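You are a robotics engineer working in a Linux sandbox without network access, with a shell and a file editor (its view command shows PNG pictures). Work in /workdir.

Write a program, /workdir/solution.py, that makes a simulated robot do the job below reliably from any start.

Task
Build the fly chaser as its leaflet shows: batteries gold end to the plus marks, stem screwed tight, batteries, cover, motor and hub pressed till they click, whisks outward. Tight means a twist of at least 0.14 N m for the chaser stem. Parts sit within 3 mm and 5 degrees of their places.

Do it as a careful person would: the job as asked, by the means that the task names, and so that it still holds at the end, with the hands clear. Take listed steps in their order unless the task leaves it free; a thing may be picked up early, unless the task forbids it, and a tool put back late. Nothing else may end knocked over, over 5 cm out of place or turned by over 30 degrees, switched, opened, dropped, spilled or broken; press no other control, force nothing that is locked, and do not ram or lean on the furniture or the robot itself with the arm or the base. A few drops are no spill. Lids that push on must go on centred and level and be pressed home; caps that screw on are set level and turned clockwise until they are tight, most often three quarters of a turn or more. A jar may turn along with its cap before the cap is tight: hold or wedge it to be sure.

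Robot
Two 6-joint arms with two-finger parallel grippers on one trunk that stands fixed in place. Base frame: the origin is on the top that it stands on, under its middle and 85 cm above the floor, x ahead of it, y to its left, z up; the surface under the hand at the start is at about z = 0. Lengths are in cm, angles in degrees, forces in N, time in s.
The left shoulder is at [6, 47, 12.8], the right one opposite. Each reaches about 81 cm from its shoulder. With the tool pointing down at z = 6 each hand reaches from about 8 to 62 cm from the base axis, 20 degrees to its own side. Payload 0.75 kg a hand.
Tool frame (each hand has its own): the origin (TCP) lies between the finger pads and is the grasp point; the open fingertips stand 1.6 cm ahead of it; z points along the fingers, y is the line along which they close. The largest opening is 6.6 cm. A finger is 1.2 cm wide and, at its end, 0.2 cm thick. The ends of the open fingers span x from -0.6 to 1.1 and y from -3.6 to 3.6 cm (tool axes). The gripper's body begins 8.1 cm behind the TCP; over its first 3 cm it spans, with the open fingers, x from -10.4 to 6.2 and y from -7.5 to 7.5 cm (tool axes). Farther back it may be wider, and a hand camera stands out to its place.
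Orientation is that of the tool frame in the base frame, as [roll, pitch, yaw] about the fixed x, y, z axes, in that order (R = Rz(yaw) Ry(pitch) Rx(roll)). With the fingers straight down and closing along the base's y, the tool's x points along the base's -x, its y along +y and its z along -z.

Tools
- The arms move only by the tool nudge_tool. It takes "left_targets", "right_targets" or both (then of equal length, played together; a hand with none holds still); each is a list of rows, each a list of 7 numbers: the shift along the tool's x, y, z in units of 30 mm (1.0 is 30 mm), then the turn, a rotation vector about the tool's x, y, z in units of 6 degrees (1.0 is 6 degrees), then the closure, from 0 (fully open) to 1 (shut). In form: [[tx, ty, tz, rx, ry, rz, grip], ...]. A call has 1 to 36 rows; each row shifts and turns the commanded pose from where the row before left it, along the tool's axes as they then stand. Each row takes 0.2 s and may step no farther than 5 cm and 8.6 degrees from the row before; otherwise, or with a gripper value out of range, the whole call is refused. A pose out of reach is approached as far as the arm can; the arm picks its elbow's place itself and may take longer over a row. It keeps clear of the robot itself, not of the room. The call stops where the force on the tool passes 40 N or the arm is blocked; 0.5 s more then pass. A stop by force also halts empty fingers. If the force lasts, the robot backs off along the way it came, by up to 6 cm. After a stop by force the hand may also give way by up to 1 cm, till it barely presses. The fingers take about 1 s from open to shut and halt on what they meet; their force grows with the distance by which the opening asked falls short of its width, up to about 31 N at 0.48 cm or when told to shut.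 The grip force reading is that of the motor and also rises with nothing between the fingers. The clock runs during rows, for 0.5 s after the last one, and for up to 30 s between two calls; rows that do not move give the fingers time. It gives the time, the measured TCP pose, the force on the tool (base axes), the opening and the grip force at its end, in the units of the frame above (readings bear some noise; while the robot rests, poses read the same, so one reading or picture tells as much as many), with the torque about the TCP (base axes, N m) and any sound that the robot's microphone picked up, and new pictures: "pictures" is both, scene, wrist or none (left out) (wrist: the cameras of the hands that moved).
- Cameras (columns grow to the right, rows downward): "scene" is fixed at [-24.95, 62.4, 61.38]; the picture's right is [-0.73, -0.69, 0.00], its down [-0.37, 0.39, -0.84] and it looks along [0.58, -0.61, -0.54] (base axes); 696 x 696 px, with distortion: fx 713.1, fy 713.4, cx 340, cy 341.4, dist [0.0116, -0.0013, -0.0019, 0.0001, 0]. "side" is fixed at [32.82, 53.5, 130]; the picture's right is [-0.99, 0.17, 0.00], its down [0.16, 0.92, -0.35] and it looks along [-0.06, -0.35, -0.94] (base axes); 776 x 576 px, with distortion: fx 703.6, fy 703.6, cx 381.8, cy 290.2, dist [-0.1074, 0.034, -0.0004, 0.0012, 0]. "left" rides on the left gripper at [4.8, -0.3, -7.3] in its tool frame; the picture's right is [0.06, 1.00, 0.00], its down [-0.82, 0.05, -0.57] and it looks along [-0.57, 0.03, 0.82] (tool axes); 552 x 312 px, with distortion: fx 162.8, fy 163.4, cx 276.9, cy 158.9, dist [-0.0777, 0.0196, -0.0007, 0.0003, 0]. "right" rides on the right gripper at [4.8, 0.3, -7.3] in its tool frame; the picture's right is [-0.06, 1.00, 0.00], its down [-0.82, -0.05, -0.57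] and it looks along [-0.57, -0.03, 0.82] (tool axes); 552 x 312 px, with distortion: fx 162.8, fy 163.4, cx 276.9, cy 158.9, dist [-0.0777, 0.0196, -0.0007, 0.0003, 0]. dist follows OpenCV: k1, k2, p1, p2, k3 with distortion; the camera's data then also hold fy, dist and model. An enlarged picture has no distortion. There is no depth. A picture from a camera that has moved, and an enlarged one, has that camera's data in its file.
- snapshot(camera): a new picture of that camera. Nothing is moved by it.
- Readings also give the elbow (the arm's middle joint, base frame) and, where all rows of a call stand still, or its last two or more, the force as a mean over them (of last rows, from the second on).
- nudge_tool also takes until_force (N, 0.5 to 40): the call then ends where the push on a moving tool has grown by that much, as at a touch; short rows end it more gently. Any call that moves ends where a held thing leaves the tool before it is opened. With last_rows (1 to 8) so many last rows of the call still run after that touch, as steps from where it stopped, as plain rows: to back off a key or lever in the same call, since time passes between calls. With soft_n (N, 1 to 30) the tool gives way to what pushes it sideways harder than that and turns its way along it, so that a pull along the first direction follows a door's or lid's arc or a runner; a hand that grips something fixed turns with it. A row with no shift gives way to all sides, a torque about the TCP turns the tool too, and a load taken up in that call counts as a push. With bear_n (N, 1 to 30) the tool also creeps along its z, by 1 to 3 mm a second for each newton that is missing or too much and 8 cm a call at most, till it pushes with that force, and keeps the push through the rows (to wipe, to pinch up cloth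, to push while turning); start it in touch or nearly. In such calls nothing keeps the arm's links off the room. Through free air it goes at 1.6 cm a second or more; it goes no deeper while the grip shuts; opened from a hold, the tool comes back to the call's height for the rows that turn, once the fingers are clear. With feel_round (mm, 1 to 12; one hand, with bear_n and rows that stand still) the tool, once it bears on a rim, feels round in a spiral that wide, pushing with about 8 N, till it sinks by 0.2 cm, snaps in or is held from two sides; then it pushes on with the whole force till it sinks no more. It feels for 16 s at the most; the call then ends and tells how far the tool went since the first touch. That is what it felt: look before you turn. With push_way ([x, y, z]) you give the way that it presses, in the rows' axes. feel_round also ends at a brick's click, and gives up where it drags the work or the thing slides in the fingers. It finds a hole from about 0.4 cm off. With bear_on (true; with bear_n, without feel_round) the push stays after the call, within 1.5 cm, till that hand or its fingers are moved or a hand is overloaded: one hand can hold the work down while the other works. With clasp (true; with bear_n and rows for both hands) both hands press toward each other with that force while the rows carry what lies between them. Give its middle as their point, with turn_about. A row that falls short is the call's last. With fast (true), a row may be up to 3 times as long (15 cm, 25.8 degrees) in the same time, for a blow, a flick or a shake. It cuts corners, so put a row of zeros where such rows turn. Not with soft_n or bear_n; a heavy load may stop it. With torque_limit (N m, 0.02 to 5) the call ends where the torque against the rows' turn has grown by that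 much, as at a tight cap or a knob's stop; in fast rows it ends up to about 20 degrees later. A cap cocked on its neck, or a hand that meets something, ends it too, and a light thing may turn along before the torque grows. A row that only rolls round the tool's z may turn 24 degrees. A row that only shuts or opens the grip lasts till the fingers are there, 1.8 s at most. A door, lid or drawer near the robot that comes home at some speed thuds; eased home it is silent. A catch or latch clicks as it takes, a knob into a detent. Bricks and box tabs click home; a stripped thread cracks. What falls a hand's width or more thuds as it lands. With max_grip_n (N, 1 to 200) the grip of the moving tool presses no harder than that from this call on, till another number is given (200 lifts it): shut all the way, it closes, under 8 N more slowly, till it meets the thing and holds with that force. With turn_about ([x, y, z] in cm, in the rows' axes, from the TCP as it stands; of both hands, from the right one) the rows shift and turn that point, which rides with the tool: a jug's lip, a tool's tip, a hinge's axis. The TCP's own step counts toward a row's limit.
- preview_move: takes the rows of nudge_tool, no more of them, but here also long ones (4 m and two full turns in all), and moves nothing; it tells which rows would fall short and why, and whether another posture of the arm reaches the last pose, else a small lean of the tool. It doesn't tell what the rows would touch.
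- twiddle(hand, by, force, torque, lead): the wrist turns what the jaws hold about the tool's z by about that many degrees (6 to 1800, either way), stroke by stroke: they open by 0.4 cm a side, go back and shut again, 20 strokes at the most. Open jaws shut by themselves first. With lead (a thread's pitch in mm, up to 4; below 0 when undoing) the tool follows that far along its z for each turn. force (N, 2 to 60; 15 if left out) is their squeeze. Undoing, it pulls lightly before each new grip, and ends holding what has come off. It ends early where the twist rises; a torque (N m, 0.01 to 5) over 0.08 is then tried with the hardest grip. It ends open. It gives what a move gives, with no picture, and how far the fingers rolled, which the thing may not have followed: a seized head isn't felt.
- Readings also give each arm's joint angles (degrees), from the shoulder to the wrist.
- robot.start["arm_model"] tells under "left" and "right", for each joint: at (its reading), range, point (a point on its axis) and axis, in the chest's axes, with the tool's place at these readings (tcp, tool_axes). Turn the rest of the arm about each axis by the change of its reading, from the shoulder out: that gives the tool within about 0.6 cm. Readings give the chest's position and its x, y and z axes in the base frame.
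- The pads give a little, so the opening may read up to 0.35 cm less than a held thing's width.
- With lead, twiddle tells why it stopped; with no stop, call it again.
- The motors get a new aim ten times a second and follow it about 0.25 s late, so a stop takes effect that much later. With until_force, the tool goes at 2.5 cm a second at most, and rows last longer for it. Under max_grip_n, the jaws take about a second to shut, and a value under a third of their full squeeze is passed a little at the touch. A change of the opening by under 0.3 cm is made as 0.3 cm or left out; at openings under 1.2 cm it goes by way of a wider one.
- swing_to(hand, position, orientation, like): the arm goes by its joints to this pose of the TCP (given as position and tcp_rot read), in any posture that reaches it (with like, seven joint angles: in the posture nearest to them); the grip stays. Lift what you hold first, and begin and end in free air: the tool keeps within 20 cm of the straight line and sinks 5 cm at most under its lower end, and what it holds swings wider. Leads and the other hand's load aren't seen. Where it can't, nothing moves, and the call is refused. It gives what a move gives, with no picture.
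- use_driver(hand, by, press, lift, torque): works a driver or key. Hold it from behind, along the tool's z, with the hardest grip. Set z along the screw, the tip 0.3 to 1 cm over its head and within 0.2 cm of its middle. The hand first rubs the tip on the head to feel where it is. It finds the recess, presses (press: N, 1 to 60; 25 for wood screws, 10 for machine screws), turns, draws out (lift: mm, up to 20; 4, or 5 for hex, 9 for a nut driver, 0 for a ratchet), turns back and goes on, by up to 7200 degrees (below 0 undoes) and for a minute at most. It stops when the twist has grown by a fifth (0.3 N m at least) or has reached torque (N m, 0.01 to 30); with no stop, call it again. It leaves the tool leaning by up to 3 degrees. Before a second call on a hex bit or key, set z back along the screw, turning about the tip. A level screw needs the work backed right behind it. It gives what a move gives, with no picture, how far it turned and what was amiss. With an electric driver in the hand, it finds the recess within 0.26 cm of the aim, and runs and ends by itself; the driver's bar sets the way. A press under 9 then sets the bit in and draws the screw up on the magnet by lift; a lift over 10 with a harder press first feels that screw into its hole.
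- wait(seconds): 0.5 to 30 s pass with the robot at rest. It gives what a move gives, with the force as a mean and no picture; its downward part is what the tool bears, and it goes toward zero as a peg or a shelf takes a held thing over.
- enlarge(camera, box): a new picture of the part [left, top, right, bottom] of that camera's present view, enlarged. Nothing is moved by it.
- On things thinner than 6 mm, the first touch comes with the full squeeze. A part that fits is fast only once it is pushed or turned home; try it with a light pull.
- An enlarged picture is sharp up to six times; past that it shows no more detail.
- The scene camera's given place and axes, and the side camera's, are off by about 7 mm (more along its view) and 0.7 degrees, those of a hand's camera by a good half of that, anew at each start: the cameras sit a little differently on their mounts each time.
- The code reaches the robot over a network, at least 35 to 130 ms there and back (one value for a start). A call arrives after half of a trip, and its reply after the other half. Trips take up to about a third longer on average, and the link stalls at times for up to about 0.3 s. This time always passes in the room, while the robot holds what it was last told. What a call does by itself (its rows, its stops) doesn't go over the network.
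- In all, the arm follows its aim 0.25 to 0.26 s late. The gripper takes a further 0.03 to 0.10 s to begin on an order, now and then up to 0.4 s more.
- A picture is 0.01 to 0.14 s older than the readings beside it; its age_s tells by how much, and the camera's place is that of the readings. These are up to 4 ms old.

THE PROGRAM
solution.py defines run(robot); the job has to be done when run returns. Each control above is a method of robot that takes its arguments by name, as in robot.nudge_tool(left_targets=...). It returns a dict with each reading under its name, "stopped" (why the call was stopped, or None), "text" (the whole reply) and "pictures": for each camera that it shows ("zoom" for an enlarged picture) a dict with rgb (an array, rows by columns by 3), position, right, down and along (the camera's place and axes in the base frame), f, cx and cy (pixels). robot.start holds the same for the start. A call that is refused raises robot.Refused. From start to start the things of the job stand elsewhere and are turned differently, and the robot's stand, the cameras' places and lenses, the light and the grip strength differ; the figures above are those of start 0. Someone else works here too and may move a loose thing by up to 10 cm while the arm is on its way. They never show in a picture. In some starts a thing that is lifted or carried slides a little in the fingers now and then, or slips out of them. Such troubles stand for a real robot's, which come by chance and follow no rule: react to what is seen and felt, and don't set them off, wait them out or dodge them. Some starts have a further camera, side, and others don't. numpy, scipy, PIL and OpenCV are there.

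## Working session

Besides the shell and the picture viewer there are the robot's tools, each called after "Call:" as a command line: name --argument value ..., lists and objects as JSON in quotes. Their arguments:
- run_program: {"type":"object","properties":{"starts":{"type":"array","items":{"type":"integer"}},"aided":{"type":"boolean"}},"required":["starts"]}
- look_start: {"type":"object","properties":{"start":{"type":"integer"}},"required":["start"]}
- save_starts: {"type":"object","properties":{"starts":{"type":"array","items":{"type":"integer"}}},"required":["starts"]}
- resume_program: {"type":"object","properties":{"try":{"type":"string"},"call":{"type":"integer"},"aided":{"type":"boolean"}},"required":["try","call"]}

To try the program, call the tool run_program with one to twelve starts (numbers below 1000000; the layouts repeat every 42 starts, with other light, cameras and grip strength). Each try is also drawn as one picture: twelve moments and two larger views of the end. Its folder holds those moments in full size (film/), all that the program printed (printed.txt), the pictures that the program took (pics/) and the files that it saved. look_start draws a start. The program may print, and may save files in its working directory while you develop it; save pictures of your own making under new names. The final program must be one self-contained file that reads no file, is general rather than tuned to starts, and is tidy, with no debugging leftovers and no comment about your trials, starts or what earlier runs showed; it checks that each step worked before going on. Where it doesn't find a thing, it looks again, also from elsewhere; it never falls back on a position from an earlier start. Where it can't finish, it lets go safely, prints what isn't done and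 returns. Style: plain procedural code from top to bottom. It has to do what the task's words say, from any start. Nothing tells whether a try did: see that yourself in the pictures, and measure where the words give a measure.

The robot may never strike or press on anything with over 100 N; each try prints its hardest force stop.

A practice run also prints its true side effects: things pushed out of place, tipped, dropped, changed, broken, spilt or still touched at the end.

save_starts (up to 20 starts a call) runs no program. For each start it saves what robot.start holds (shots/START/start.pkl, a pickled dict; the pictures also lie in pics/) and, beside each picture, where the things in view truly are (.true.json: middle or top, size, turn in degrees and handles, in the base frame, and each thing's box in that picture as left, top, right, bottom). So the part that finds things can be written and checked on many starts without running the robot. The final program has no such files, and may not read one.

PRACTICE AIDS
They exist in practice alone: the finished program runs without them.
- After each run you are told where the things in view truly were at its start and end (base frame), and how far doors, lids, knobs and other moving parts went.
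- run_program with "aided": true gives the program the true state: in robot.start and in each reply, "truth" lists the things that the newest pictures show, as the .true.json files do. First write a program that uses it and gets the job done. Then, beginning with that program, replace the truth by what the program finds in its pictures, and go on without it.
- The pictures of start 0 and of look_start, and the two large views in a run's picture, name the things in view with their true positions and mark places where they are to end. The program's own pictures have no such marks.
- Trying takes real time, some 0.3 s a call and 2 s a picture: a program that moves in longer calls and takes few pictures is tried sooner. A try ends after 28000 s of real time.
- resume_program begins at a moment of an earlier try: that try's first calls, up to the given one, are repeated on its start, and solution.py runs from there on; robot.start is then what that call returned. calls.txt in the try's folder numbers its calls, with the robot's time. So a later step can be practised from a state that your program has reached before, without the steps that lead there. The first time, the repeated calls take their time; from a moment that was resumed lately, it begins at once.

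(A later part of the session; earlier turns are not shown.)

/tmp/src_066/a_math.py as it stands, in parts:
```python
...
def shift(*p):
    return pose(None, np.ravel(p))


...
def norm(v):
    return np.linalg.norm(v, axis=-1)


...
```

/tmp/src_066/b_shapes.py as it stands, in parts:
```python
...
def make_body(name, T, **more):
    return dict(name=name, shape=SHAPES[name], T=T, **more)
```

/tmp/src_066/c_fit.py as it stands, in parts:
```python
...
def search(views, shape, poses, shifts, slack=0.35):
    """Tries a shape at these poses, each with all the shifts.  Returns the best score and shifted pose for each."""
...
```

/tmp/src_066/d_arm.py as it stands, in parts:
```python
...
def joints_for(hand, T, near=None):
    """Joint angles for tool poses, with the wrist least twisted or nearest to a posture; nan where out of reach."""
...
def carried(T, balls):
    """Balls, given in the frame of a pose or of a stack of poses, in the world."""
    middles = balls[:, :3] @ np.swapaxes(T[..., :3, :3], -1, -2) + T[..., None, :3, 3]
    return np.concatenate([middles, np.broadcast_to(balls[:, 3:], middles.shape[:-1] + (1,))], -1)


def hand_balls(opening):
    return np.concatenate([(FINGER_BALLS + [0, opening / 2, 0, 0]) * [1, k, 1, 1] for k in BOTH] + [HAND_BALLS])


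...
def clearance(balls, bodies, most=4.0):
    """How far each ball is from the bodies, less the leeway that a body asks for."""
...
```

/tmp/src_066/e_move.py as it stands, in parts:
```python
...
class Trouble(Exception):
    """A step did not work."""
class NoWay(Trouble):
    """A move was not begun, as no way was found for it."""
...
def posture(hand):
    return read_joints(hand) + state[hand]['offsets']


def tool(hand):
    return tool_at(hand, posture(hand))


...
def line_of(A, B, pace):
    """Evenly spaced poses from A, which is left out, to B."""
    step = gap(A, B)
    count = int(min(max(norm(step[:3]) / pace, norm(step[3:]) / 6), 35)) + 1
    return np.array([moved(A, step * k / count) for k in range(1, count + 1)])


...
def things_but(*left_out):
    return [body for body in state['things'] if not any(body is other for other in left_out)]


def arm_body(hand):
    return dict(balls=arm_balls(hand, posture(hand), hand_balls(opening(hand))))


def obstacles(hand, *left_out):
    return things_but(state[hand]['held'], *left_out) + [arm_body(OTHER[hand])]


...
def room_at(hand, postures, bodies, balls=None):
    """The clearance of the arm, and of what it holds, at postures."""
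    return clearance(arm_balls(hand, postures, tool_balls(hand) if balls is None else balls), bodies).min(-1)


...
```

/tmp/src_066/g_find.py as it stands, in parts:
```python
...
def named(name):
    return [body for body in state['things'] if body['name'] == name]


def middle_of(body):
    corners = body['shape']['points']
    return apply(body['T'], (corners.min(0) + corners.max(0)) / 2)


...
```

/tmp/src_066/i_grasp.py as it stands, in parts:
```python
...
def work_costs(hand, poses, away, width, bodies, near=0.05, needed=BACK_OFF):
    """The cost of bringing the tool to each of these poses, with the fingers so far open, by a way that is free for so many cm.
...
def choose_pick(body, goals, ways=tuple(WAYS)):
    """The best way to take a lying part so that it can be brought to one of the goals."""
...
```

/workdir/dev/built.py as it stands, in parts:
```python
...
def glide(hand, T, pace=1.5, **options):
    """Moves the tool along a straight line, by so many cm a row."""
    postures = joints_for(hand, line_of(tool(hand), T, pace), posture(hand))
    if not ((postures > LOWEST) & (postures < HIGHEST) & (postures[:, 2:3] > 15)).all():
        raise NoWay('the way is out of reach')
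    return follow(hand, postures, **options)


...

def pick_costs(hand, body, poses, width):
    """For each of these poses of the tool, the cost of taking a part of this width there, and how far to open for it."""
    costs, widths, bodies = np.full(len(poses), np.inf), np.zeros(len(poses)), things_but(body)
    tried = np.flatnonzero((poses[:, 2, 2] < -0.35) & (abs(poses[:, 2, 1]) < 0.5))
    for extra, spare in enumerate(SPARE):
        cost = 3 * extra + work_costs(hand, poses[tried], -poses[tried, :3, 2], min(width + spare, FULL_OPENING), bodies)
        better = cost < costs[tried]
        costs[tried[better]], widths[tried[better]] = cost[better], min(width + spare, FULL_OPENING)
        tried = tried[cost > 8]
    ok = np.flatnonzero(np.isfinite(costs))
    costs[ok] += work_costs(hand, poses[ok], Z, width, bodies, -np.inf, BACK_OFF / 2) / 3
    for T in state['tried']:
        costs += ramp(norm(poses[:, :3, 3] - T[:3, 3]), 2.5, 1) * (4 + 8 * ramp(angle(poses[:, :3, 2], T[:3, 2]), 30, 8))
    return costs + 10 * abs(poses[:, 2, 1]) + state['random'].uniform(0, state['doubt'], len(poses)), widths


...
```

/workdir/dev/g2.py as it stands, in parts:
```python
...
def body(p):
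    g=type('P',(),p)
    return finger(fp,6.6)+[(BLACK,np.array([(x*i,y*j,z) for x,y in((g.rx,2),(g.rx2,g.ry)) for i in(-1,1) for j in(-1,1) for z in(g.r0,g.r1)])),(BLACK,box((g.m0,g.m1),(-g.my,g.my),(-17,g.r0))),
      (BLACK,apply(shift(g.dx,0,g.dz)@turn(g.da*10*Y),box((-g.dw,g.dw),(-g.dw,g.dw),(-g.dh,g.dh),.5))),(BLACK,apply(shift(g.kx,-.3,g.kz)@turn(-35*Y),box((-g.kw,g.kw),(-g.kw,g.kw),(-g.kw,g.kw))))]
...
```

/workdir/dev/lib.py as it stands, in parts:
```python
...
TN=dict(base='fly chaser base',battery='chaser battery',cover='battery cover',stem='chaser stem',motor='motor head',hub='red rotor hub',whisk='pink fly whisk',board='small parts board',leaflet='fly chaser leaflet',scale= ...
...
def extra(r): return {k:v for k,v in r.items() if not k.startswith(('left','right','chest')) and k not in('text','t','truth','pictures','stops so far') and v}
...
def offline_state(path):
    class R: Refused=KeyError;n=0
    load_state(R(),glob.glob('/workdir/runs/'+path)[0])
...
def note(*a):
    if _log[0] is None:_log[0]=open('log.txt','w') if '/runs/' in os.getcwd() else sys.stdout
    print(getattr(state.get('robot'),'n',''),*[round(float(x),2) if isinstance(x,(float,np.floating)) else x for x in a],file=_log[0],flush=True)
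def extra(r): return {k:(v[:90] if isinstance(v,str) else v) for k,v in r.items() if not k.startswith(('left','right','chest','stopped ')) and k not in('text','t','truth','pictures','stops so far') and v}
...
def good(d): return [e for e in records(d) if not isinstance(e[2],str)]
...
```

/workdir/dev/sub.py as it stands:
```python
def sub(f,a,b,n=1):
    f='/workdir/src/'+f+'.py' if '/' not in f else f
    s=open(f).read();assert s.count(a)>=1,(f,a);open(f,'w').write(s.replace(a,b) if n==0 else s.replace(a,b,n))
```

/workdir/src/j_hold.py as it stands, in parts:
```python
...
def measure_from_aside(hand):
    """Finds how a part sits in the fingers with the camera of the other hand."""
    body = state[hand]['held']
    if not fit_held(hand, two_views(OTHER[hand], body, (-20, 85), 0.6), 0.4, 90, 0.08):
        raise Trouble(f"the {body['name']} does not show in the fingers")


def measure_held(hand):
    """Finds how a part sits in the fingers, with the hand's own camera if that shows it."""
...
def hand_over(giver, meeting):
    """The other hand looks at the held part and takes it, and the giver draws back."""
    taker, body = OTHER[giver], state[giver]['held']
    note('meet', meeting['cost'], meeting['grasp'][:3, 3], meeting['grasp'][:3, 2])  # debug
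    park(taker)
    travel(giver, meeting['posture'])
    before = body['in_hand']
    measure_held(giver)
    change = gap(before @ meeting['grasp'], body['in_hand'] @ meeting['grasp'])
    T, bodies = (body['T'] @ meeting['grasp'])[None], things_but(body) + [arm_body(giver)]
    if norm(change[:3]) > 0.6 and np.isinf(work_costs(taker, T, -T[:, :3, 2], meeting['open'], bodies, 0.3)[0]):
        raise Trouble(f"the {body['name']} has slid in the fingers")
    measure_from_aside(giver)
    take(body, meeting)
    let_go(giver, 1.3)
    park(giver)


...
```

```bash
cd /workdir; grep -v "^[0-9]* \(creep\|push\|cmp\|twist\)" runs/067_start4326/log.txt | awk '$1>=95' | cut -c1-200 | head -150
```

```text
102 cal 39 [ 3.  4.  2.  2.  6.  1.  2.  3.  1.  2.  2.  1.  2.  2.  1.  3.  3.  5.  5.  3.  3.  4.  4.  3.  5.  3.  3.  6.  6.  1.  1.  3. 20. 10.  1.  2.  1.  4.  7.] [-1.23 -0.29 -0.21  2.65  1.39 
102 found whisk[33. 30.  2.]0.83 whisk[40. 16.  2.]0.89 battery[23. 29.  2.]0.86 battery[48. 34.  1.]0.66 motor[ 46. -15.   2.]0.76 hub[ 30. -23.   1.]0.70 cover[ 22. -14.   3.]0.66 stem[ 38. -14.   8
109 lying 0.79
109 battery  m0.79 d[-0.2  -0.01  0.14] yaw 0 tilt 0/11
109   by board 0.73 [ 0.01 -0.1   0.06  0.   -0.    0.01]
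109 misfit [-6.19 29.53 -2.42] 79.3
109 plan left handover 18.49 [ 0.   -0.74  1.18] [-0.36  0.2  -0.91] 5.0 1.6 
114 hover 0.8 116 [ 0.02 -0.05  0.22 -0.42  0.2  -0.02]
125 shut 4.92 33.0
128 held 0.7 [-0.04  0.03  0.01 -1.83  0.   -1.04]
128 carry left handover 15.0
128 meet 15.0 [-0.2   0.68  0.39] [ 0.   -0.87 -0.5 ]
133 held 0.67 [  0.02  -0.    -0.04  -0.33 -34.98   1.06]
141 held 0.83 [-0.1   0.05  0.06  1.25 -0.01  0.91]
146 hover 0.66 108 [ 0.14 -0.21  0.02  0.    0.17 -1.  ]
163 shut 1.32 33.0
169 held 0.76 [ 0.15 -0.    0.01  0.01  1.27 -0.  ]
169 carry right direct 2.08
173 held 0.61 [-0.29 -0.01  0.48 -0.04 -4.91 -0.14]
176 TROUBLE the battery and the base do not show as they should
186 chaser 0.7 [-7.2   5.59 -0.11 -0.19  0.15 -2.9 ]
187 held 0.78 [ 0.07 -0.02 -0.12  0.02  1.34 -0.29]
187 carry right direct 1.2
192 held 0.73 [-0.13 -0.03  0.21  0.19 -2.39 -0.93]
226 misfit [ 0.04 -0.01  0.8 ] 1.04
233 nudge_tool {'heard': 'snap'}
246 lying 0.6
246 battery  m0.60 d[-0.07 -0.08  0.11] yaw 0 tilt 62/107
246   by base 0.65 [-0.02 -0.    0.02  0.33  0.06  0.19]
246 misfit [0.   0.01 0.01] 0.14
246 HOME battery [([12.5, 5.1, 3.9], -21.0, 107), ([48.7, 34.0, 0.7], 117.0, 6)]
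256 lying 0.69
256 battery  m0.69 d[-0.19  0.08  0.38] yaw 1 tilt 0/6
256 misfit [23.58 36.57 -4.05] 138.11
256 plan left direct 35.1 [0.2  0.44 0.99] [ 0.36  0.19 -0.91] 1.44 0.8 
262 hover 0.71 116 [-0.04 -0.09  0.16  0.78  0.42 -0.07]
277 shut 1.32 32.8
280 held 0.71 [-0.05  0.01 -0.1  -0.   -0.33 -0.36]
280 carry left direct 1.5
284 held 0.75 [-0.   -0.01  0.01  0.    0.49 -0.12]
314 misfit [-0.07 -0.04  0.64] 0.51
319 nudge_tool {'heard': 'snap'}
333 lying 0.63
333 battery  m0.63 d[-0.11 -0.08  0.06] yaw 1 tilt 25/36
333   by base 0.68 [-0.04  0.   -0.06 -0.14 -0.04  0.09]
333 misfit [ 0.01 -0.01  0.03] 0.14
333 HOME battery [([12.5, 5.2, 3.9], -21.0, 107), ([13.6, 8.1, 3.9], -21.0, 36)]
342 lying 0.1
342 misfit [ 15.2  -16.35  -2.29] 44.47
342 TROUBLE the cover is not where it should be
353 chaser 0.71 [ 0.01 -0.06 -0.05 -0.65 -0.49  0.12]
389 found whisk[33. 30.  2.]0.83 whisk[40. 16.  2.]0.89 motor[ 46. -15.   2.]0.76 hub[ 30. -23.   1.]0.70 stem[ 38. -14.   8.]0.65 cover[14. -8.  1.]0.81
396 lying 0.74
396 cover    m0.74 d[-0.03 -0.11 -0.01] yaw -180 tilt 0/0
396 misfit [  5.82 -13.71  -2.11] 41.51
396 plan right direct 1.79 [-0.2   0.    4.13] [ 0.01 -0.01 -1.  ] 1.32 1.8 
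401 hover 0.84 129 [ 0.01  0.   -0.03 -0.14  1.16  0.06]
413 shut 1.29 33.2
417 held 0.76 [ 0.01 -0.02 -0.04  0.32  0.87  0.43]
417 carry right direct 1.43
421 held 0.76 [ 0.   -0.01  0.01  0.19  0.03 -0.01]
463 misfit [ 0.02 -0.1   1.79] 0.81
467 held 0.76 [-0.   -0.02  0.01  0.54  0.1  -0.02]
495 misfit [0.02 0.15 2.01] 1.03
499 held 0.8 [-0.04 -0.04 -0.01  0.66 -1.65  0.11]
528 misfit [0.08 0.   1.91] 3.32
532 held 0.81 [-0.01 -0.02  0.03  0.4  -0.3  -0.01]
569 misfit [-0.05  0.16  2.2 ] 1.62
573 held 0.82 [-0.01 -0.01  0.01  0.49 -0.13  0.02]
591 misfit [-0.03 -0.03  1.32] 1.23
602 nudge_tool {'heard': 'snap'}
615 lying 0.71
615 cover    m0.71 d[-0.05 -0.14  0.08] yaw -180 tilt 2/2
615   by base 0.88 [-0.04 -0.04  0.09 -0.4   0.15 -0.09]
615 misfit [-0.01 -0.03 -0.06] 0.36
615 HOME cover [([12.8, 6.4, 4.7], 161.0, 2)]
624 lying 0.12
624 misfit [ 22.25 -11.29  -3.14] 1.66
624 TROUBLE the stem is not where it should be
635 chaser 0.75 [-0.05 -0.07 -0.07 -0.16  0.38 -0.04]
676 found whisk[33. 30.  2.]0.83 whisk[40. 16.  2.]0.89 motor[ 46. -15.   2.]0.76 hub[ 30. -23.   1.]0.70 stem[28. 36.  2.]0.52
685 lying 0.47
685 stem     m0.47 d[-3.54 46.87 -7.27] yaw -36 tilt 98/10
685 misfit [-10.15  36.22  -2.09] 98.91
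685 plan left direct 16.61 [0.09 0.9  4.62] [-0.41  0.33 -0.85] 2.18 1.8 
690 hover 0.43 111 [ 0.17 -0.11  0.03 -1.45 -1.96  0.02]
702 TROUBLE the fingers do not get at the stem
712 chaser 0.71 [ 0.    0.05  0.04  0.25 -0.02 -0.16]
720 lying 0.47
720 stem     m0.47 d[-4.22 45.27 -6.7 ] yaw -35 tilt 91/10
720   by whisk 0.51 [-0.19  0.24  0.67  5.77 -1.25 -3.87]
720 misfit [-10.4   34.51  -2.46] 92.24
720 plan left direct 9.77 [0.09 0.9  9.12] [-0.33  0.27 -0.9 ] 2.18 1.8 
725 hover 0.46 120 [ 0.13  0.05  0.07 -0.12 -0.15 -0.45]
738 TROUBLE the fingers do not get at the stem
748 chaser 0.71 [-0.01  0.04  0.02  0.31 -0.12 -0.02]
755 lying 0.53
755 stem     m0.53 d[-2.79 46.39 -6.06] yaw -34 tilt 92/10
755 misfit [-9.43 35.91 -1.96] 93.17
755 plan left direct 13.63 [-0.06  0.6   6.49] [-0.3   0.34 -0.89] 2.18 1.8 
760 hover 0.42 103 [-0.16  0.15  0.02 -0.22 -0.33  0.39]
769 TROUBLE the fingers do not get at the stem
779 chaser 0.74 [-0.01 -0.09  0.02 -0.41 -0.13 -0.1 ]
787 lying 0.46
787 stem     m0.46 d[-3.48 45.03 -6.34] yaw -39 tilt 92/10
787 misfit [-9.59 34.84 -1.97] 93.77
787 plan left direct 22.7 [0.31 0.54 8.84] [-0.23  0.11 -0.97] 2.18 1.8 
792 hover 0.39 91 [-0.87 -0.36  0.05 -0.16 -0.4   2.7 ]
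806 TROUBLE the fingers do not get at the stem
816 chaser 0.77 [ 0.04  0.05 -0.1   0.17 -0.28  0.09]
853 found whisk[33. 31.  3.]0.83 whisk[40. 16.  2.]0.89 motor[ 46. -15.   2.]0.76 hub[ 30. -23.   1.]0.70
895 found whisk[33. 31.  3.]0.83 whisk[40. 16.  2.]0.89 motor[ 46. -15.   2.]0.76 hub[ 30. -23.   1.]0.70
895 TROUBLE the stem is not in sight
906 chaser 0.73 [-0.01 -0.    0.12  0.04  0.03  0.12]
947 found whisk[33. 31.  3.]0.83 whisk[40. 16.  2.]0.89 motor[ 46. -15.   2.]0.76 hub[ 30. -23.   1.]0.70
947 TROUBLE the stem is not in sight
958 chaser 0.74 [ 0.01  0.   -0.01 -0.01 -0.08 -0.01]
999 found whisk[33. 31.  3.]0.83 motor[ 46. -15.   2.]0.76 whisk[34. 20.  3.]0.62 hub[ 21. -17.   1.]0.91 stem[31. 36.  1.]0.50
1008 lying 0.44
1008 stem     m0.44 d[ 0.14 45.34 -7.13] yaw 179 tilt 89/10
1008 misfit [ 6.47 35.69 -3.82] 87.26
1008 plan left handover 35.01 [-0.41  1.25  3.63] [-0.41  0.11 -0.9 ] 2.18 0.8 
1014 hover 0.4 111 [ 0.43 -0.06  0.35  0.15  3.23  1.13]
1025 TROUBLE the fingers do not get at the stem
1035 chaser 0.69 [-0.03 -0.03 -0.14 -0.53  0.31  0.18]
1043 lying 0.47
1043 stem     m0.47 d[ 0.08 45.33 -6.97] yaw 180 tilt 91/10
1043 misfit [ 6.57 35.67 -2.95] 88.99
1043 plan left direct 36.37 [-0.12  1.17  8.95] [ 0.22  0.09 -0.97] 2.18 1.8 
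1049 hover 0.57 114 [-0.37 -0.01  0.37  0.04  0.79  0.19]
1060 TROUBLE the fingers do not get at the stem
1070 chaser 0.74 [ 0.06  0.04 -0.1   0.5  -0.22 -0.19]
1078 lying 0.42
1078 stem     m0.42 d[ 0.06 45.34 -6.87] yaw 179 tilt 90/10
1078 misfit [ 6.38 35.66 -3.15] 88.41
1078 plan left handover 41.62 [0.08 0.76 3.88] [-0.4   0.11 -0.91] 2.18 0.8 
1083 hover 0.35 113 [-0.04 -0.08  0.3   0.09  2.29  0.9 ]
1093 TROUBLE the fingers do not get at the stem
1103 chaser 0.68 [-0.05 -0.03  0.17 -0.03  0.19  0.35]
1111 lying 0.48
1111 stem     m0.48 d[-0.01 45.35 -6.82] yaw 180 tilt 90/10
1111 misfit [ 6.57 35.62 -3.19] 88.53
1111 plan left direct 45.03 [-0.06  0.58  8.7 ] [ 0.01  0.11 -0.99] 2.18 1.8 
1117 hover 0.53 115 [-0.12 -0.09  0.4   0.03  0.57  0.17]
1126 TROUBLE the fingers do not get at the stem
1136 chaser 0.74 [ 0.02  0.04  0.02  0.05 -0.07 -0.11]
1180 found motor[ 46. -15.   2.]0.76 whisk[34. 20.  3.]0.62 hub[ 21. -17.   1.]0.91 whisk[29. 36.  2.]0.67 stem[ 28. -33.   1.]0.54
1188 lying 0.44
1188 stem     m0.44 d[ -3.04 -19.75  -7.1 ] yaw 5 tilt 90/13
1188 misfit [ 12.84 -34.63  -2.8 ] 91.84
```

View /workdir/runs/067_start4326/film.png

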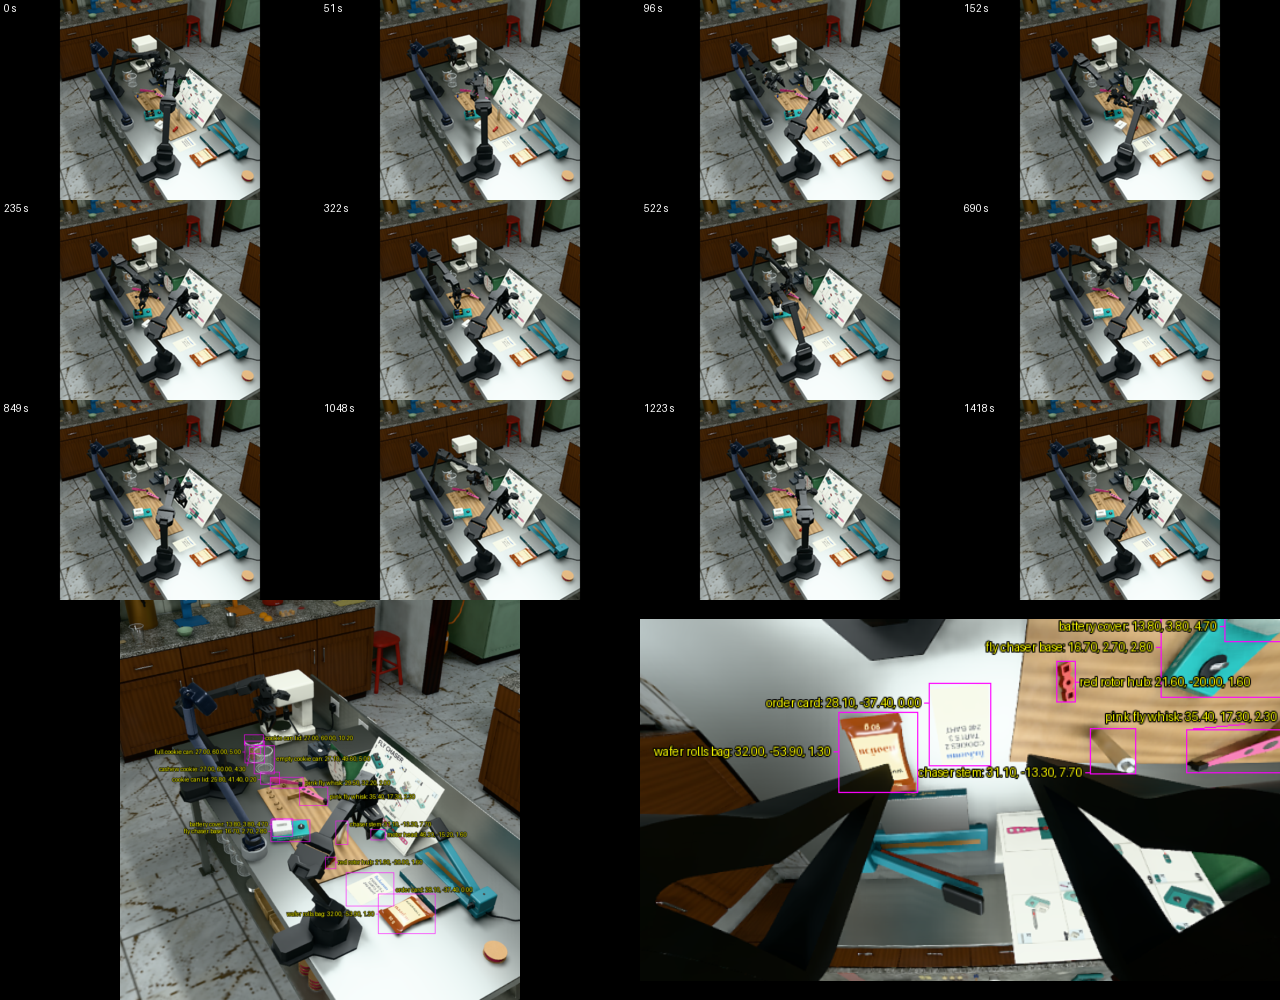

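```bash
cd /workdir; cat dev/jumps.py; cat > dev/mv.py <<'E'
exec(open('/workdir/dev/lib.py').read())
d='/workdir/runs/'+sys.argv[1];names=sys.argv[2:];last={}
L=good(d)
for k,(n,kw,r) in enumerate(L):
    for t in r.get('truth',[]) if r['pictures'] else []:
        key=[a for a,b in TN.items() if b==t['name']]
        if key and key[0] in names:
            c=np.array([*t['centre'],t.get('yaw',0)/8,t.get('tilt',0)/4]);old=last.setdefault(key[0],[])
            if not old or min(norm(c-o) for o in old[-(2 if key[0] in('battery','whisk') else 1):])>0.5:
                print(k,round(L[k][2].get('t',0)),key[0],t['centre'],t.get('yaw'),t.get('tilt'));old.append(c)
E
python3 dev/mv.py 067_start4326 board base stem cover hub | head -50; sed -n '140,180p' runs/067_start4326/calls.txt | tr '\n' ';'
```

```text
"""jumps.py RUN...: things that moved while no hand was near"""
exec(open('/workdir/dev/lib.py').read())
for d in sorted(sum([glob.glob(f'/workdir/runs/{a}*') for a in sys.argv[1:]],[])):
    if not os.path.exists(d+'/rec.pkl'):continue
    try:L=[e for e in records(d) if not isinstance(e[2],str)]
    except Exception as e:continue
    last={};tools=None
    for n,(nm,k,r) in enumerate(L):
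        prev=tools
        if 'left_position' in r:tools=np.array([r[h+'_position'] for h in HANDS])
        now={}
        for t in r.get('truth',[]):now.setdefault(t['name'],[]).append(np.array(t['centre']))
        for name,cs in now.items():
            if name in last and len(last[name])==len(cs) and prev is not None:
                for c in cs:
                    j=min(last[name],key=lambda o:norm(o-c))
                    if norm(j-c)>1.5 and min(norm(prev-j).min(),norm(tools-c).min())>9:print(d[-12:],n,nm,name,j,c,'tools',tools.ravel())
            if len(cs)>=len(last.get(name,[])):last[name]=cs
0 0 base [23.0, -0.1, 2.8] -18.0 2
0 0 cover [21.6, -14.0, 2.8] -156.0 0
0 0 stem [37.7, -14.0, 7.5] 90.0 0
0 0 hub [29.5, -22.5, 1.6] -155.0 0
0 0 board [32.2, 1.0, 1.6] -90.0 0
169 0 stem [37.0, -12.7, 7.7] 89.0 13
173 0 base [15.9, 5.6, 2.8] -21.0 2
173 0 cover [13.8, -8.3, 2.8] -159.0 0
173 0 stem [30.7, -10.0, 7.6] 87.0 12
173 0 hub [21.1, -17.2, 1.6] -158.0 0
173 0 board [25.1, 6.2, 1.6] -93.0 0
330 0 stem [30.8, -9.5, 7.6] 88.0 10
416 0 cover [13.7, -8.4, 7.8] -159.0 0
420 0 cover [13.0, 6.6, 12.1] 159.0 3
424 0 cover [12.7, 6.6, 8.9] 159.0 3
435 0 cover [12.8, 6.6, 7.9] 160.0 3
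462 0 cover [12.8, 6.5, 6.5] 160.0 3
466 0 cover [12.8, 6.5, 8.3] 160.0 3
471 0 cover [12.7, 6.6, 7.6] 160.0 3
494 0 cover [12.8, 6.7, 6.7] 160.0 3
498 0 cover [12.9, 6.3, 7.7] 160.0 4
503 0 cover [12.5, 6.6, 8.0] 160.0 5
527 0 cover [12.7, 6.3, 6.6] 161.0 6
531 0 cover [12.8, 6.5, 8.8] 161.0 6
538 0 cover [12.7, 6.4, 8.5] 161.0 3
568 0 cover [12.7, 6.5, 6.9] 162.0 4
572 0 cover [12.8, 6.4, 8.6] 162.0 3
576 0 cover [12.5, 6.4, 7.7] 161.0 2
590 0 cover [12.8, 6.3, 6.0] 161.0 2
612 0 cover [12.8, 6.4, 4.7] 161.0 2
1185 0 base [16.0, 4.3, 2.8] -20.0 2
1185 0 cover [13.1, 5.4, 4.7] 160.0 2
1185 0 stem [30.6, -11.5, 7.6] 86.0 13
1185 0 hub [21.1, -18.4, 1.6] -159.0 0
1185 0 board [25.4, 5.0, 1.6] -94.0 0
1188 0 base [16.7, 2.7, 2.8] -20.0 2
1188 0 cover [13.8, 3.8, 4.7] 160.0 2
1188 0 stem [31.1, -13.3, 7.7] 85.0 13
1188 0 hub [21.6, -20.0, 1.6] -159.0 0
1219 0 board [26.1, 3.3, 1.6] -94.0 0
140 137.3 s wait;141 137.4 s enlarge;142 139.2 s nudge_tool;143 140.6 s swing_to;144 141.5 s nudge_tool;145 142.6 s wait;146 142.6 s enlarge;147 143.7 s nudge_tool;148 144.4 s nudge_tool;149 145.4 s nudge_tool;150 146.2 s nudge_tool;151 146.9 s nudge_tool;152 147.8 s nudge_tool;153 148.6 s nudge_tool;154 149.3 s nudge_tool;155 150.1 s nudge_tool;156 150.8 s nudge_tool;157 151.6 s nudge_tool;158 152.4 s nudge_tool;159 153.1 s nudge_tool;160 153.9 s nudge_tool;161 154.7 s nudge_tool;162 155.4 s nudge_tool;163 156.4 s nudge_tool;164 157.4 s nudge_tool;165 159.2 s nudge_tool;166 161.0 s swing_to;167 162.7 s swing_to;168 163.8 s wait;169 163.8 s enlarge;170 165.7 s swing_to;171 167.2 s swing_to;172 168.2 s wait;173 168.3 s enlarge;174 169.8 s nudge_tool;175 170.9 s wait;176 170.9 s enlarge;177 172.4 s nudge_tool;178 173.8 s nudge_tool;179 175.4 s nudge_tool;180 176.7 s nudge_tool;
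```

```bash
cd /workdir; for d in runs/05[89]* runs/06[0-57]*; do [ -f $d/rec.pkl ] && echo "$d $(python3 dev/mv.py ${d#runs/} board | awk '{printf "%s:%s%s%s; ",$1,$4,$5,$7}' | cut -c1-200)"; done 2>&1 | awk -F';' 'NF>2'
```

```text
runs/067_start4326 0:[32.2,1.0,-90.0; 173:[25.1,6.2,-93.0; 1185:[25.4,5.0,-94.0; 1219:[26.1,3.3,-94.0; 
runs/067_start4370 10:[31.9,16.0,-89.0; 321:[31.5,16.3,-88.0; 
```

```bash
cd /workdir; cat > /tmp/a.py <<'E'
exec(open('/workdir/dev/lib.py').read())
offline_state('067_start4326/ck_*_stock.pkl')
print([(b['name'],middle_of(b)) for b in state['things'] if b['name'] in('stem','base','cover')])
stem=make_body('stem',shift(37.7,-14,.8))
L=good('/workdir/runs/067_start4326')
for k in list(range(128,148))+list(range(160,176)):
    n,kw,r=L[k]
    t=[(t['centre'],t['tilt']) for t in r.get('truth',[]) if t['name']=='chaser stem'] if r['pictures'] else ''
    if 'left_position' in r:
        state['reading']=r;o=[]
        for h in HANDS:
            B=arm_body(h)['balls'];c=clearance(B,[stem],12);o.append(f"{h[0]} {tool(h)[:3,3].round(1)} z{tool(h)[:3,2]} c{c.min():.1f}@{c.argmin()-FINGERS} F{np.round(r[h+'_force'])}")
        print(k,n[:5],*o,extra(r))
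    elif t:print(k,t)
E
python3 /tmp/a.py | cut -c1-220
```

```text
[('base', array([22.95, -0.11,  2.83])), ('cover', array([ 21.62, -14.08,   2.8 ])), ('stem', array([ 37.66, -13.96,   7.61]))]
128 [([37.7, -14.0, 7.5], 0)]
129 swing l [27.5 27.7  9.5] z[-0.1   0.36 -0.93] c12.0@-72 F[-6.  6. -1.] r [ 24.  -38.   30.1] z[ 0.03 -0.02 -1.  ] c12.0@-72 F[-0.  0.  0.] {}
130 swing l [34.5 14.1  8.6] z[ 0.37  0.06 -0.93] c12.0@-72 F[-4.  7. -0.] r [ 24.  -38.   30.1] z[ 0.03 -0.02 -1.  ] c12.0@-72 F[1. 0. 0.] {}
131 swing l [33.1 -2.9 11. ] z[ 0.54 -0.43 -0.73] c8.6@-33 F[-2. 10.  0.] r [ 24.  -38.   30.1] z[ 0.03 -0.02 -1.  ] c12.0@-72 F[ 1.  0. -0.] {}
132 wait l [33.2 -3.  11. ] z[ 0.54 -0.43 -0.72] c8.4@-33 F[-4. 10. -0.] r [ 24.  -38.   30.1] z[ 0.03 -0.02 -1.  ] c12.0@-72 F[0. 1. 0.] {}
133 [([37.7, -14.0, 7.5], 0)]
134 nudge l [33.2 -3.  11. ] z[ 0.54 -0.43 -0.72] c8.4@-33 F[-3.  9. -1.] r [ 24.  -38.   30.1] z[ 0.03 -0.02 -1.  ] c12.0@-72 F[ 1.  0. -0.] {}
135 swing l [33.2 -3.1 11.1] z[ 0.54 -0.43 -0.72] c8.4@-33 F[-4.  9. -0.] r [ 32.6 -24.   26.7] z[ 0.09  0.19 -0.98] c12.0@-72 F[-5. -6. -4.] {}
136 swing l [33.1 -3.1 11.1] z[ 0.54 -0.43 -0.72] c8.3@-33 F[-2.  8. -0.] r [36.6 -8.4 20.5] z[ 0.08  0.41 -0.91] c6.5@-72 F[-5. -7. -3.] {}
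137 wait l [33.1 -3.1 11.1] z[ 0.54 -0.43 -0.72] c8.3@-33 F[-2.  7. -0.] r [36.7 -8.2 20.6] z[ 0.09  0.42 -0.9 ] c6.6@-72 F[-2. -4.  0.] {}
138 [([37.7, -14.0, 7.5], 0)]
139 swing l [33.1 -3.1 11.1] z[ 0.54 -0.43 -0.72] c8.3@-33 F[-2.  6.  0.] r [42.3 -9.3 18.6] z[-0.45  0.47 -0.76] c5.6@-33 F[-6. -2.  1.] {}
140 wait l [33.2 -3.1 11.1] z[ 0.54 -0.43 -0.72] c8.3@-33 F[-2.  6.  0.] r [42.3 -9.3 18.6] z[-0.45  0.47 -0.76] c5.6@-33 F[-14.  -8.  -3.] {}
141 [([37.7, -14.0, 7.5], 0)]
142 nudge l [33.2 -3.1 11.1] z[ 0.54 -0.43 -0.72] c8.3@-33 F[-2.  6.  0.] r [42.3 -9.3 18.6] z[-0.45  0.47 -0.76] c5.4@-33 F[-7. -4. -1.] {}
143 swing l [33.2 -3.2 11.1] z[ 0.54 -0.43 -0.72] c8.3@-33 F[-1.  3. -0.] r [38.4 -8.6 11.7] z[-0.65  0.71 -0.25] c1.1@-5 F[ 0. -0.  3.] {}
144 nudge l [33.1 -3.2 11.1] z[ 0.54 -0.43 -0.72] c8.3@-33 F[-1.  3.  0.] r [36.6 -6.5 10.9] z[-0.65  0.72 -0.24] c-0.6@19 F[10.  6. -3.] {}
145 wait l [33.1 -3.2 11.1] z[ 0.54 -0.43 -0.72] c8.3@-33 F[-1.  3. -0.] r [36.6 -6.5 10.9] z[-0.65  0.72 -0.24] c-0.6@19 F[10.  5. -4.] {}
146 [([37.7, -14.0, 7.5], 0)]
147 nudge l [33.1 -3.2 11.1] z[ 0.54 -0.43 -0.72] c8.3@-33 F[-1.  4.  0.] r [36.  -5.9 10.6] z[-0.63  0.74 -0.24] c-1.2@19 F[11.  6. -5.] {}
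160 nudge l [33.1 -3.2 11. ] z[ 0.54 -0.43 -0.72] c8.2@-33 F[-2.  2.  0.] r [34.8 -4.6 10.3] z[-0.63  0.74 -0.24] c-1.7@18 F[11.  4. -2.] {}
161 nudge l [33.1 -3.2 11. ] z[ 0.54 -0.43 -0.72] c8.2@-33 F[-0.  2. -0.] r [34.7 -4.6 10.3] z[-0.63  0.74 -0.24] c-1.7@18 F[ 8.  1. -2.] {}
162 nudge l [33.1 -3.2 11. ] z[ 0.54 -0.43 -0.72] c8.2@-33 F[-0.  2. -0.] r [34.7 -4.5 10.3] z[-0.63  0.74 -0.24] c-1.7@18 F[10.  2. -2.] {}
163 nudge l [33.1 -3.2 11. ] z[ 0.54 -0.43 -0.72] c8.2@-33 F[-2.  2. -0.] r [34.8 -4.5 10.3] z[-0.62  0.75 -0.24] c-1.7@18 F[12.  1. -0.] {}
164 nudge l [33.  -3.3 11. ] z[ 0.53 -0.44 -0.72] c8.2@-33 F[-2.  1. -1.] r [34.7 -4.5 10.3] z[-0.62  0.75 -0.24] c-1.7@18 F[11.  2.  0.] {}
165 nudge l [30.5 -0.9 14.7] z[ 0.54 -0.43 -0.73] c11.6@-33 F[  3. -10.  -3.] r [34.7 -4.4 10.3] z[-0.62  0.75 -0.24] c-1.6@18 F[10.  2. -0.] {}
166 swing l [35.8 22.  23.5] z[ 0.42 -0.01 -0.91] c12.0@-72 F[ 6. -6.  3.] r [34.6 -4.4 10.3] z[-0.62  0.74 -0.24] c-1.6@18 F[10.  0.  0.] {}
167 swing l [23.9 37.6 30.1] z[ 0.01 -0.   -1.  ] c12.0@-72 F[ 4. -3.  5.] r [34.5 -4.4 10.3] z[-0.62  0.74 -0.24] c-1.6@18 F[8. 2. 0.] {}
168 wait l [23.9 37.6 30.1] z[ 0.01 -0.   -1.  ] c12.0@-72 F[ 3. -4.  5.] r [34.5 -4.4 10.4] z[-0.63  0.74 -0.24] c-1.5@18 F[ 8.  2. -1.] {}
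169 [([37.0, -12.7, 7.7], 13)]
170 swing l [23.9 37.6 30.1] z[ 0.01 -0.   -1.  ] c12.0@-72 F[ 3. -3.  4.] r [23.8 -3.   7.4] z[-0.59  0.21 -0.78] c6.4@15 F[ 5.  3. -0.] {}
171 swing l [23.9 37.7 30.1] z[ 0.01 -0.   -1.  ] c12.0@-72 F[ 4. -3.  4.] r [19.2 -0.2 11.6] z[ 0.02  0.02 -1.  ] c12.0@-72 F[ 3. 14. -0.] {}
172 wait l [23.9 37.7 30.1] z[ 0.01 -0.   -1.  ] c12.0@-72 F[ 2. -4.  3.] r [19.2 -0.2 11.6] z[ 0.02  0.02 -1.  ] c12.0@-72 F[ 4. 12. -0.] {}
173 [([30.7, -10.0, 7.6], 12)]
174 nudge l [23.8 37.7 30.1] z[ 0.01 -0.   -1.  ] c12.0@-72 F[ 3. -2.  2.] r [19.3 -1.3  8.4] z[ 0.09 -0.03 -1.  ] c12.0@-72 F[2. 0. 3.] {}
175 wait l [23.8 37.7 30.1] z[ 0.01 -0.   -1.  ] c12.0@-72 F[ 4. -2.  3.] r [19.3 -1.2  8.4] z[ 0.1  -0.03 -0.99] c12.0@-72 F[1. 1. 4.] {}
```

```bash
cd /workdir; python3 - <<'E'
exec(open('/workdir/dev/sub.py').read())
sub('e_move','''    """Moves the tool along a straight line, by so many cm a row."""
    postures = joints_for(hand, line_of(tool(hand), T, pace), posture(hand))
    if not ((postures > LOWEST) & (postures < HIGHEST) & (postures[:, 2:3] > 15)).all():
        raise NoWay('the way is out of reach')
''','''    """Moves the tool along a straight line, by so many cm a row; only the fingers and what they hold may meet things."""
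    postures = joints_for(hand, line_of(tool(hand), T, pace), posture(hand))
    if not ((postures > LOWEST) & (postures < HIGHEST) & (postures[:, 2:3] > 15)).all():
        raise NoWay('the way is out of reach')
    room = room_at(hand, np.vstack([posture(hand), postures]), obstacles(hand), HAND_BALLS)
    if room.min() < 0.6: note('tight', room)  # debug
    if room.min() < min(room[0] - 0.5, 0):
        raise NoWay(f'something is in the way of the {hand} hand')
''')
sub('j_hold','''    before = body['in_hand']
    measure_held(giver)
    change = gap(before @ meeting['grasp'], body['in_hand'] @ meeting['grasp'])
    T, bodies = (body['T'] @ meeting['grasp'])[None], things_but(body) + [arm_body(giver)]
    if norm(change[:3]) > 0.6 and np.isinf(work_costs(taker, T, -T[:, :3, 2], meeting['open'], bodies, 0.3)[0]):
        raise Trouble(f"the {body['name']} has slid in the fingers")
    measure_from_aside(giver)
''','''    planned = body['in_hand'] @ meeting['grasp']
    for measure in (measure_held, measure_from_aside):
        measure(giver)
        change = gap(planned, body['in_hand'] @ meeting['grasp'])
        T, bodies = (body['T'] @ meeting['grasp'])[None], things_but(body) + [arm_body(giver)]
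        far = norm(change[:3]) > 0.6 or norm(change[3:]) > 6
        if far and np.isinf(work_costs(taker, T, -T[:, :3, 2], meeting['open'], bodies, 0.3)[0]):
            raise Trouble(f"the {body['name']} has slid in the fingers")
''')
E
cat > /tmp/a.py <<'E'
import glob,re,numpy as np
S={}
for f in glob.glob('/workdir/runs/0[56]*/log.txt'):
    if f<'/workdir/runs/056':continue
    L=open(f).read().split('\n')
    for i,l in enumerate(L):
        m=re.match(r'\d+ (\w+) +m([\d.]+) d\[(.*?)\].*tilt (\d+)/(\d+)',l)
        if m:
            d=np.linalg.norm([float(x) for x in m[3].split()]);nx=' '.join(L[i+1:i+7]);mm=re.search(r'misfit \[(.*?)\]',nx)
            loose=mm and np.hypot(*[float(x) for x in mm[1].split()][:2])>2
            S.setdefault((m[1],'loose' if loose else 'seat',d<1.2, m[1]=='stem' and int(m[4])>45),[]).append(float(m[2]))
for k in sorted(S):print(k,len(S[k]),np.sort(S[k])[:7],np.median(S[k]),max(S[k]))
E
python3 /tmp/a.py; grep -v "^[0-9]* \(push\|cmp\|twist\|chaser\|lying\|misfit\|  by\)" runs/067_start4370/log.txt | awk '$1>=103 && $1<=400' | cut -c1-210 | head -60
```

```text
('battery', 'loose', np.False_, False) 7 [0.73 0.73 0.75 0.75 0.76 0.78 0.81] 0.75 0.81
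('battery', 'loose', np.True_, False) 118 [0.46 0.57 0.57 0.62 0.63 0.64 0.64] 0.765 0.89
('battery', 'seat', np.True_, False) 107 [0.47 0.47 0.49 0.49 0.5  0.51 0.51] 0.63 0.77
('cover', 'loose', np.False_, False) 8 [0.42 0.42 0.46 0.47 0.5  0.51 0.52] 0.485 0.57
('cover', 'loose', np.True_, False) 54 [0.53 0.53 0.54 0.55 0.56 0.57 0.59] 0.7 0.81
('cover', 'seat', np.True_, False) 54 [0.44 0.54 0.55 0.56 0.61 0.61 0.62] 0.725 0.83
('hub', 'loose', np.True_, False) 48 [0.6  0.62 0.63 0.65 0.65 0.68 0.7 ] 0.785 0.9
('hub', 'seat', np.False_, False) 2 [0.71 0.81] 0.76 0.81
('hub', 'seat', np.True_, False) 87 [0.56 0.62 0.62 0.63 0.64 0.65 0.67] 0.79 0.88
('motor', 'loose', np.True_, False) 46 [0.52 0.6  0.62 0.67 0.68 0.69 0.69] 0.78 0.89
('motor', 'seat', np.False_, False) 7 [0.6  0.61 0.64 0.65 0.69 0.69 0.74] 0.65 0.74
('motor', 'seat', np.True_, False) 102 [0.44 0.52 0.52 0.53 0.56 0.56 0.58] 0.68 0.8
('stem', 'loose', np.False_, True) 12 [0.42 0.43 0.44 0.44 0.46 0.46 0.46] 0.46 0.53
('stem', 'loose', np.True_, False) 45 [0.47 0.49 0.5  0.5  0.5  0.5  0.51] 0.56 0.63
('stem', 'seat', np.True_, False) 90 [0.46 0.46 0.46 0.48 0.49 0.49 0.49] 0.57 0.65
('whisk', 'loose', np.False_, False) 2 [0.71 0.78] 0.745 0.78
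('whisk', 'loose', np.True_, False) 120 [0.49 0.55 0.56 0.56 0.57 0.57 0.58] 0.775 0.93
('whisk', 'seat', np.False_, False) 1 [0.75] 0.75 0.75
('whisk', 'seat', np.True_, False) 92 [0.48 0.51 0.51 0.51 0.56 0.59 0.59] 0.78 0.9
109 battery  m0.70 d[-0.22  0.18  0.03] yaw 0 tilt 0/11
109 plan left direct 35.87 [0.05 0.   1.21] [ 0.11  0.19 -0.98] 1.44 1.8 
114 hover 0.72 123 [ 0.01  0.05  0.17  0.47 -0.27  0.1 ]
124 creep 188:1,12/0 163:3,2/0 147:0,3/0 125:5,-2/0 101:-3,2/0 80:-4,12/0 56:-3,7/0 43:5,-5/-1 29:1,-3/0 [-0.   -0.   -0.04]
125 shut 1.92 31.7
126 TROUBLE the fingers missed the battery
143 battery  m0.68 d[-0.11  0.15 -0.09] yaw 1 tilt 0/3
143 plan left direct 45.18 [0.98 0.   1.01] [ 0.29  0.52 -0.81] 1.44 1.8 
148 hover 0.79 126 [-0.01  0.23  0.3   1.67 -0.94  0.02]
167 creep 182:-4,8/0 159:0,5/1 147:4,8/0 127:-1,3/1 119:-3,2/0 120:1,4/0 119:1,3/0 119:1,2/0 117:1,2/0 117:2,1/0 117:2,0/-1 112:3,-2/0 111:3,-3/0 111:3,-4/-1 110:5,-4/0 109:5,-5/0 109:5,-6/0 110:4,-7/-1 [ 0.37 
167 TROUBLE the fingers do not get at the battery
185 battery  m0.73 d[-0.07  0.15  0.12] yaw 1 tilt 0/3
185 plan left direct 51.96 [0.44 0.   1.13] [ 0.1   0.18 -0.98] 1.44 1.8 
190 hover 0.82 128 [-0.03  0.15  0.13 -0.3   0.17 -0.21]
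200 creep 168:-15,-4/0 156:-10,-1/1 133:-6,-1/0 114:3,1/0 102:-4,2/1 72:2,5/0 55:-4,3/0 34:0,4/1 21:5,6/0 [0.07 0.04 0.01]
201 shut 1.92 31.7
202 TROUBLE the fingers missed the battery
220 battery  m0.78 d[-0.17  0.04  0.25] yaw 0 tilt 1/11
220 plan left direct 25.43 [0.44 0.   1.13] [-0.16 -0.15 -0.97] 1.44 1.8 
225 hover 0.9 125 [ 0.04  0.    0.03  0.5  -0.54  0.1 ]
236 creep 188:-2,5/0 166:-7,4/0 144:-1,3/-1 129:-7,2/0 109:-2,0/0 87:-2,-3/0 71:0,-1/0 47:-2,-7/0 28:2,-2/-1 9:-1,3/0 [0.06 0.08 0.15]
237 shut 1.32 32.4
240 held 0.87 [-0.   -0.01 -0.02  0.   -0.19  0.  ]
240 carry left direct 3.47
244 held 0.62 [ 0.03  0.02 -0.05 -0.08  0.78  0.37]
264 creep 77:-8,13/0 63:-3,2/0 46:1,-5/-1 34:5,-10/0 10:-5,-3/0 -7:-10,4/0 -10:-7,3/0 [-0.06  0.02  0.11]
267 creep 69:-6,1/0 54:0,-4/1 35:13,-8/2 [ 0.01 -0.04 -0.07]
273 creep 59:-1,-2/0 51:-5,3/0 20:-12,9/0 [-0.01 -0.03 -0.04]
277 nudge_tool {'heard': 'snap'}
290 battery  m0.47 d[-0.07  0.27  0.13] yaw 1 tilt 11/10
290 HOME battery [([22.1, 20.6, 4.1], -23.0, 10), ([21.7, 39.7, 1.5], -119.0, 4)]
297 battery  m0.67 d[-0.1   0.14  0.09] yaw -0 tilt 0/4
297 plan left direct 28.46 [0.44 0.   1.13] [ 0.1   0.18 -0.98] 1.44 1.8 
302 hover 0.81 128 [-0.    0.17  0.12 -0.42  0.24  0.12]
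312 creep 178:-4,2/0 165:-4,5/0 141:0,2/0 123:4,5/0 98:-7,2/0 89:-7,-5/0 68:0,-1/0 40:-1,11/0 16:11,5/0 [ 0.02 -0.09  0.01]
313 shut 1.92 32.2
314 TROUBLE the fingers missed the battery
364 found whisk[38. 38.  3.]0.61 whisk[31. 37.  3.]0.63 motor[43. 11.  3.]0.61 hub[29. -7.  2.]0.69 cover[26.  1.  3.]0.67 stem[38.  1.  7.]0.54 battery[21. 40.  2.]0.77
373 battery  m0.73 d[-0.14  0.16  0.04] yaw 0 tilt 0/4
373 plan left direct 41.62 [0.98 0.   1.01] [ 0.29  0.51 -0.81] 1.44 1.8 
378 hover 0.78 128 [ 0.04  0.29  0.16  1.52 -0.86 -0.18]
396 creep 206:3,4/0 193:-7,1/0 181:3,4/0 181:3,4/0 179:3,3/0 178:5,2/1 177:4,-1/0 177:4,-2/0 175:5,-3/0 175:5,-4/0 174:6,-4/0 158:-5,7/0 157:-5,7/0 156:-5,6/0 155:-4,6/0 154:-4,5/0 153:-3,5/0 [ 0.44  0.88 -1.17
396 TROUBLE the fingers do not get at the battery
```

```bash
cd /workdir; grep "plan \|shut\|TROUBLE\|HOME\|carry" runs/067_start4370/log.txt | awk '$1>=396 && $1<=560' | cut -c1-160; python3 - <<'E'
exec(open('/workdir/dev/sub.py').read())
sub('i_grasp','''    for extra, spare in enumerate(SPARE):
        cost = 3 * extra + work_costs(hand, poses[tried], -poses[tried, :3, 2], min(width + spare, FULL_OPENING), bodies)
        better = cost < costs[tried]
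        costs[tried[better]], widths[tried[better]] = cost[better], min(width + spare, FULL_OPENING)
''','''    for extra, wide in enumerate(np.minimum(np.add(width, SPARE), FULL_OPENING)):
        cost = 3 * extra + work_costs(hand, poses[tried], -poses[tried, :3, 2], wide, bodies)
        cost[np.isfinite(cost)] += closing_costs(poses[tried[np.isfinite(cost)]], wide, width, bodies)
        better = cost < costs[tried]
        costs[tried[better]], widths[tried[better]] = cost[better], wide
''')
sub('i_grasp','''def pick_costs(hand, body, poses, width):
''','''def closing_costs(poses, wide, width, bodies):
    """A cost for things that the fingers would meet as they close from one opening to another."""
    rooms = [clearance(carried(poses, hand_balls(w)[:FINGERS]), bodies, 0).min(1) for w in np.linspace(wide, width + 0.1, 5)]
    return 200 * (rooms[0] - np.min(rooms, 0))


def pick_costs(hand, body, poses, width):
''')
E
cat > /tmp/a.py <<'E'
exec(open('/workdir/dev/lib.py').read())
offline_state('067_start4370/ck_*_stock.pkl')
base=named('base')[0]
for b in named('battery'):
    for rep in range(2):
        t=time.time();p=choose_pick(b,[base['T']@JOINTS['battery']['seats'][0]])
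        print(middle_of(b),p['hand'],p['way'],round(p['cost'],1),p['grasp'][:3,3],(b['T']@p['reach'])[:3,2],p['width'],p['open'],joints_for(p['hand'],b['T']@p['reach']),round(time.time()-t,1))
E
python3 /tmp/a.py
```

```text
396 TROUBLE the fingers do not get at the battery
413 plan left direct 43.33 [-0.2   0.44  0.99] [ 0.04 -0.04 -1.  ] 1.44 1.8 
429 shut 1.92 32.3
430 TROUBLE the fingers missed the battery
447 plan left relay 54.49 [-2.41  0.    1.11] [-0.19 -0.36 -0.91] 1.44 1.8 
463 shut 1.28 31.9
466 carry left relay 29.49
492 plan left direct 5.15 [-0.2   0.    0.78] [-0.   -0.01 -1.  ] 1.44 1.8 
508 shut 1.32 31.6
511 carry left direct 4.49
558 HOME battery [([21.9, 20.7, 4.1], -22.0, 10), ([23.1, 23.6, 4.1], -23.0, 9)]
[22.43 46.35  1.76] left direct 21.9 [ 0.44 -0.23  1.1 ] [-0.27  0.03 -0.96] 1.44 3.24 [  2.95  -9.02 144.15  -1.07  60.69  46.82] 1.4
[22.43 46.35  1.76] left direct 21.9 [ 0.44 -0.23  1.1 ] [-0.27  0.03 -0.96] 1.44 3.24 [  2.95  -9.02 144.15  -1.07  60.69  46.82] 1.4
[21.75 39.89  1.68] left relay 39.4 [0.   0.97 1.  ] [-0.5   0.31 -0.81] 5.0 6.6 [ 27.48   8.6  130.68  -2.64  76.69  -0.75] 5.0
[21.75 39.89  1.68] left relay 39.3 [0.   0.97 1.  ] [-0.5   0.31 -0.81] 5.0 6.6 [ 27.48   8.6  130.68  -2.64  76.69  -0.75] 7.0
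```

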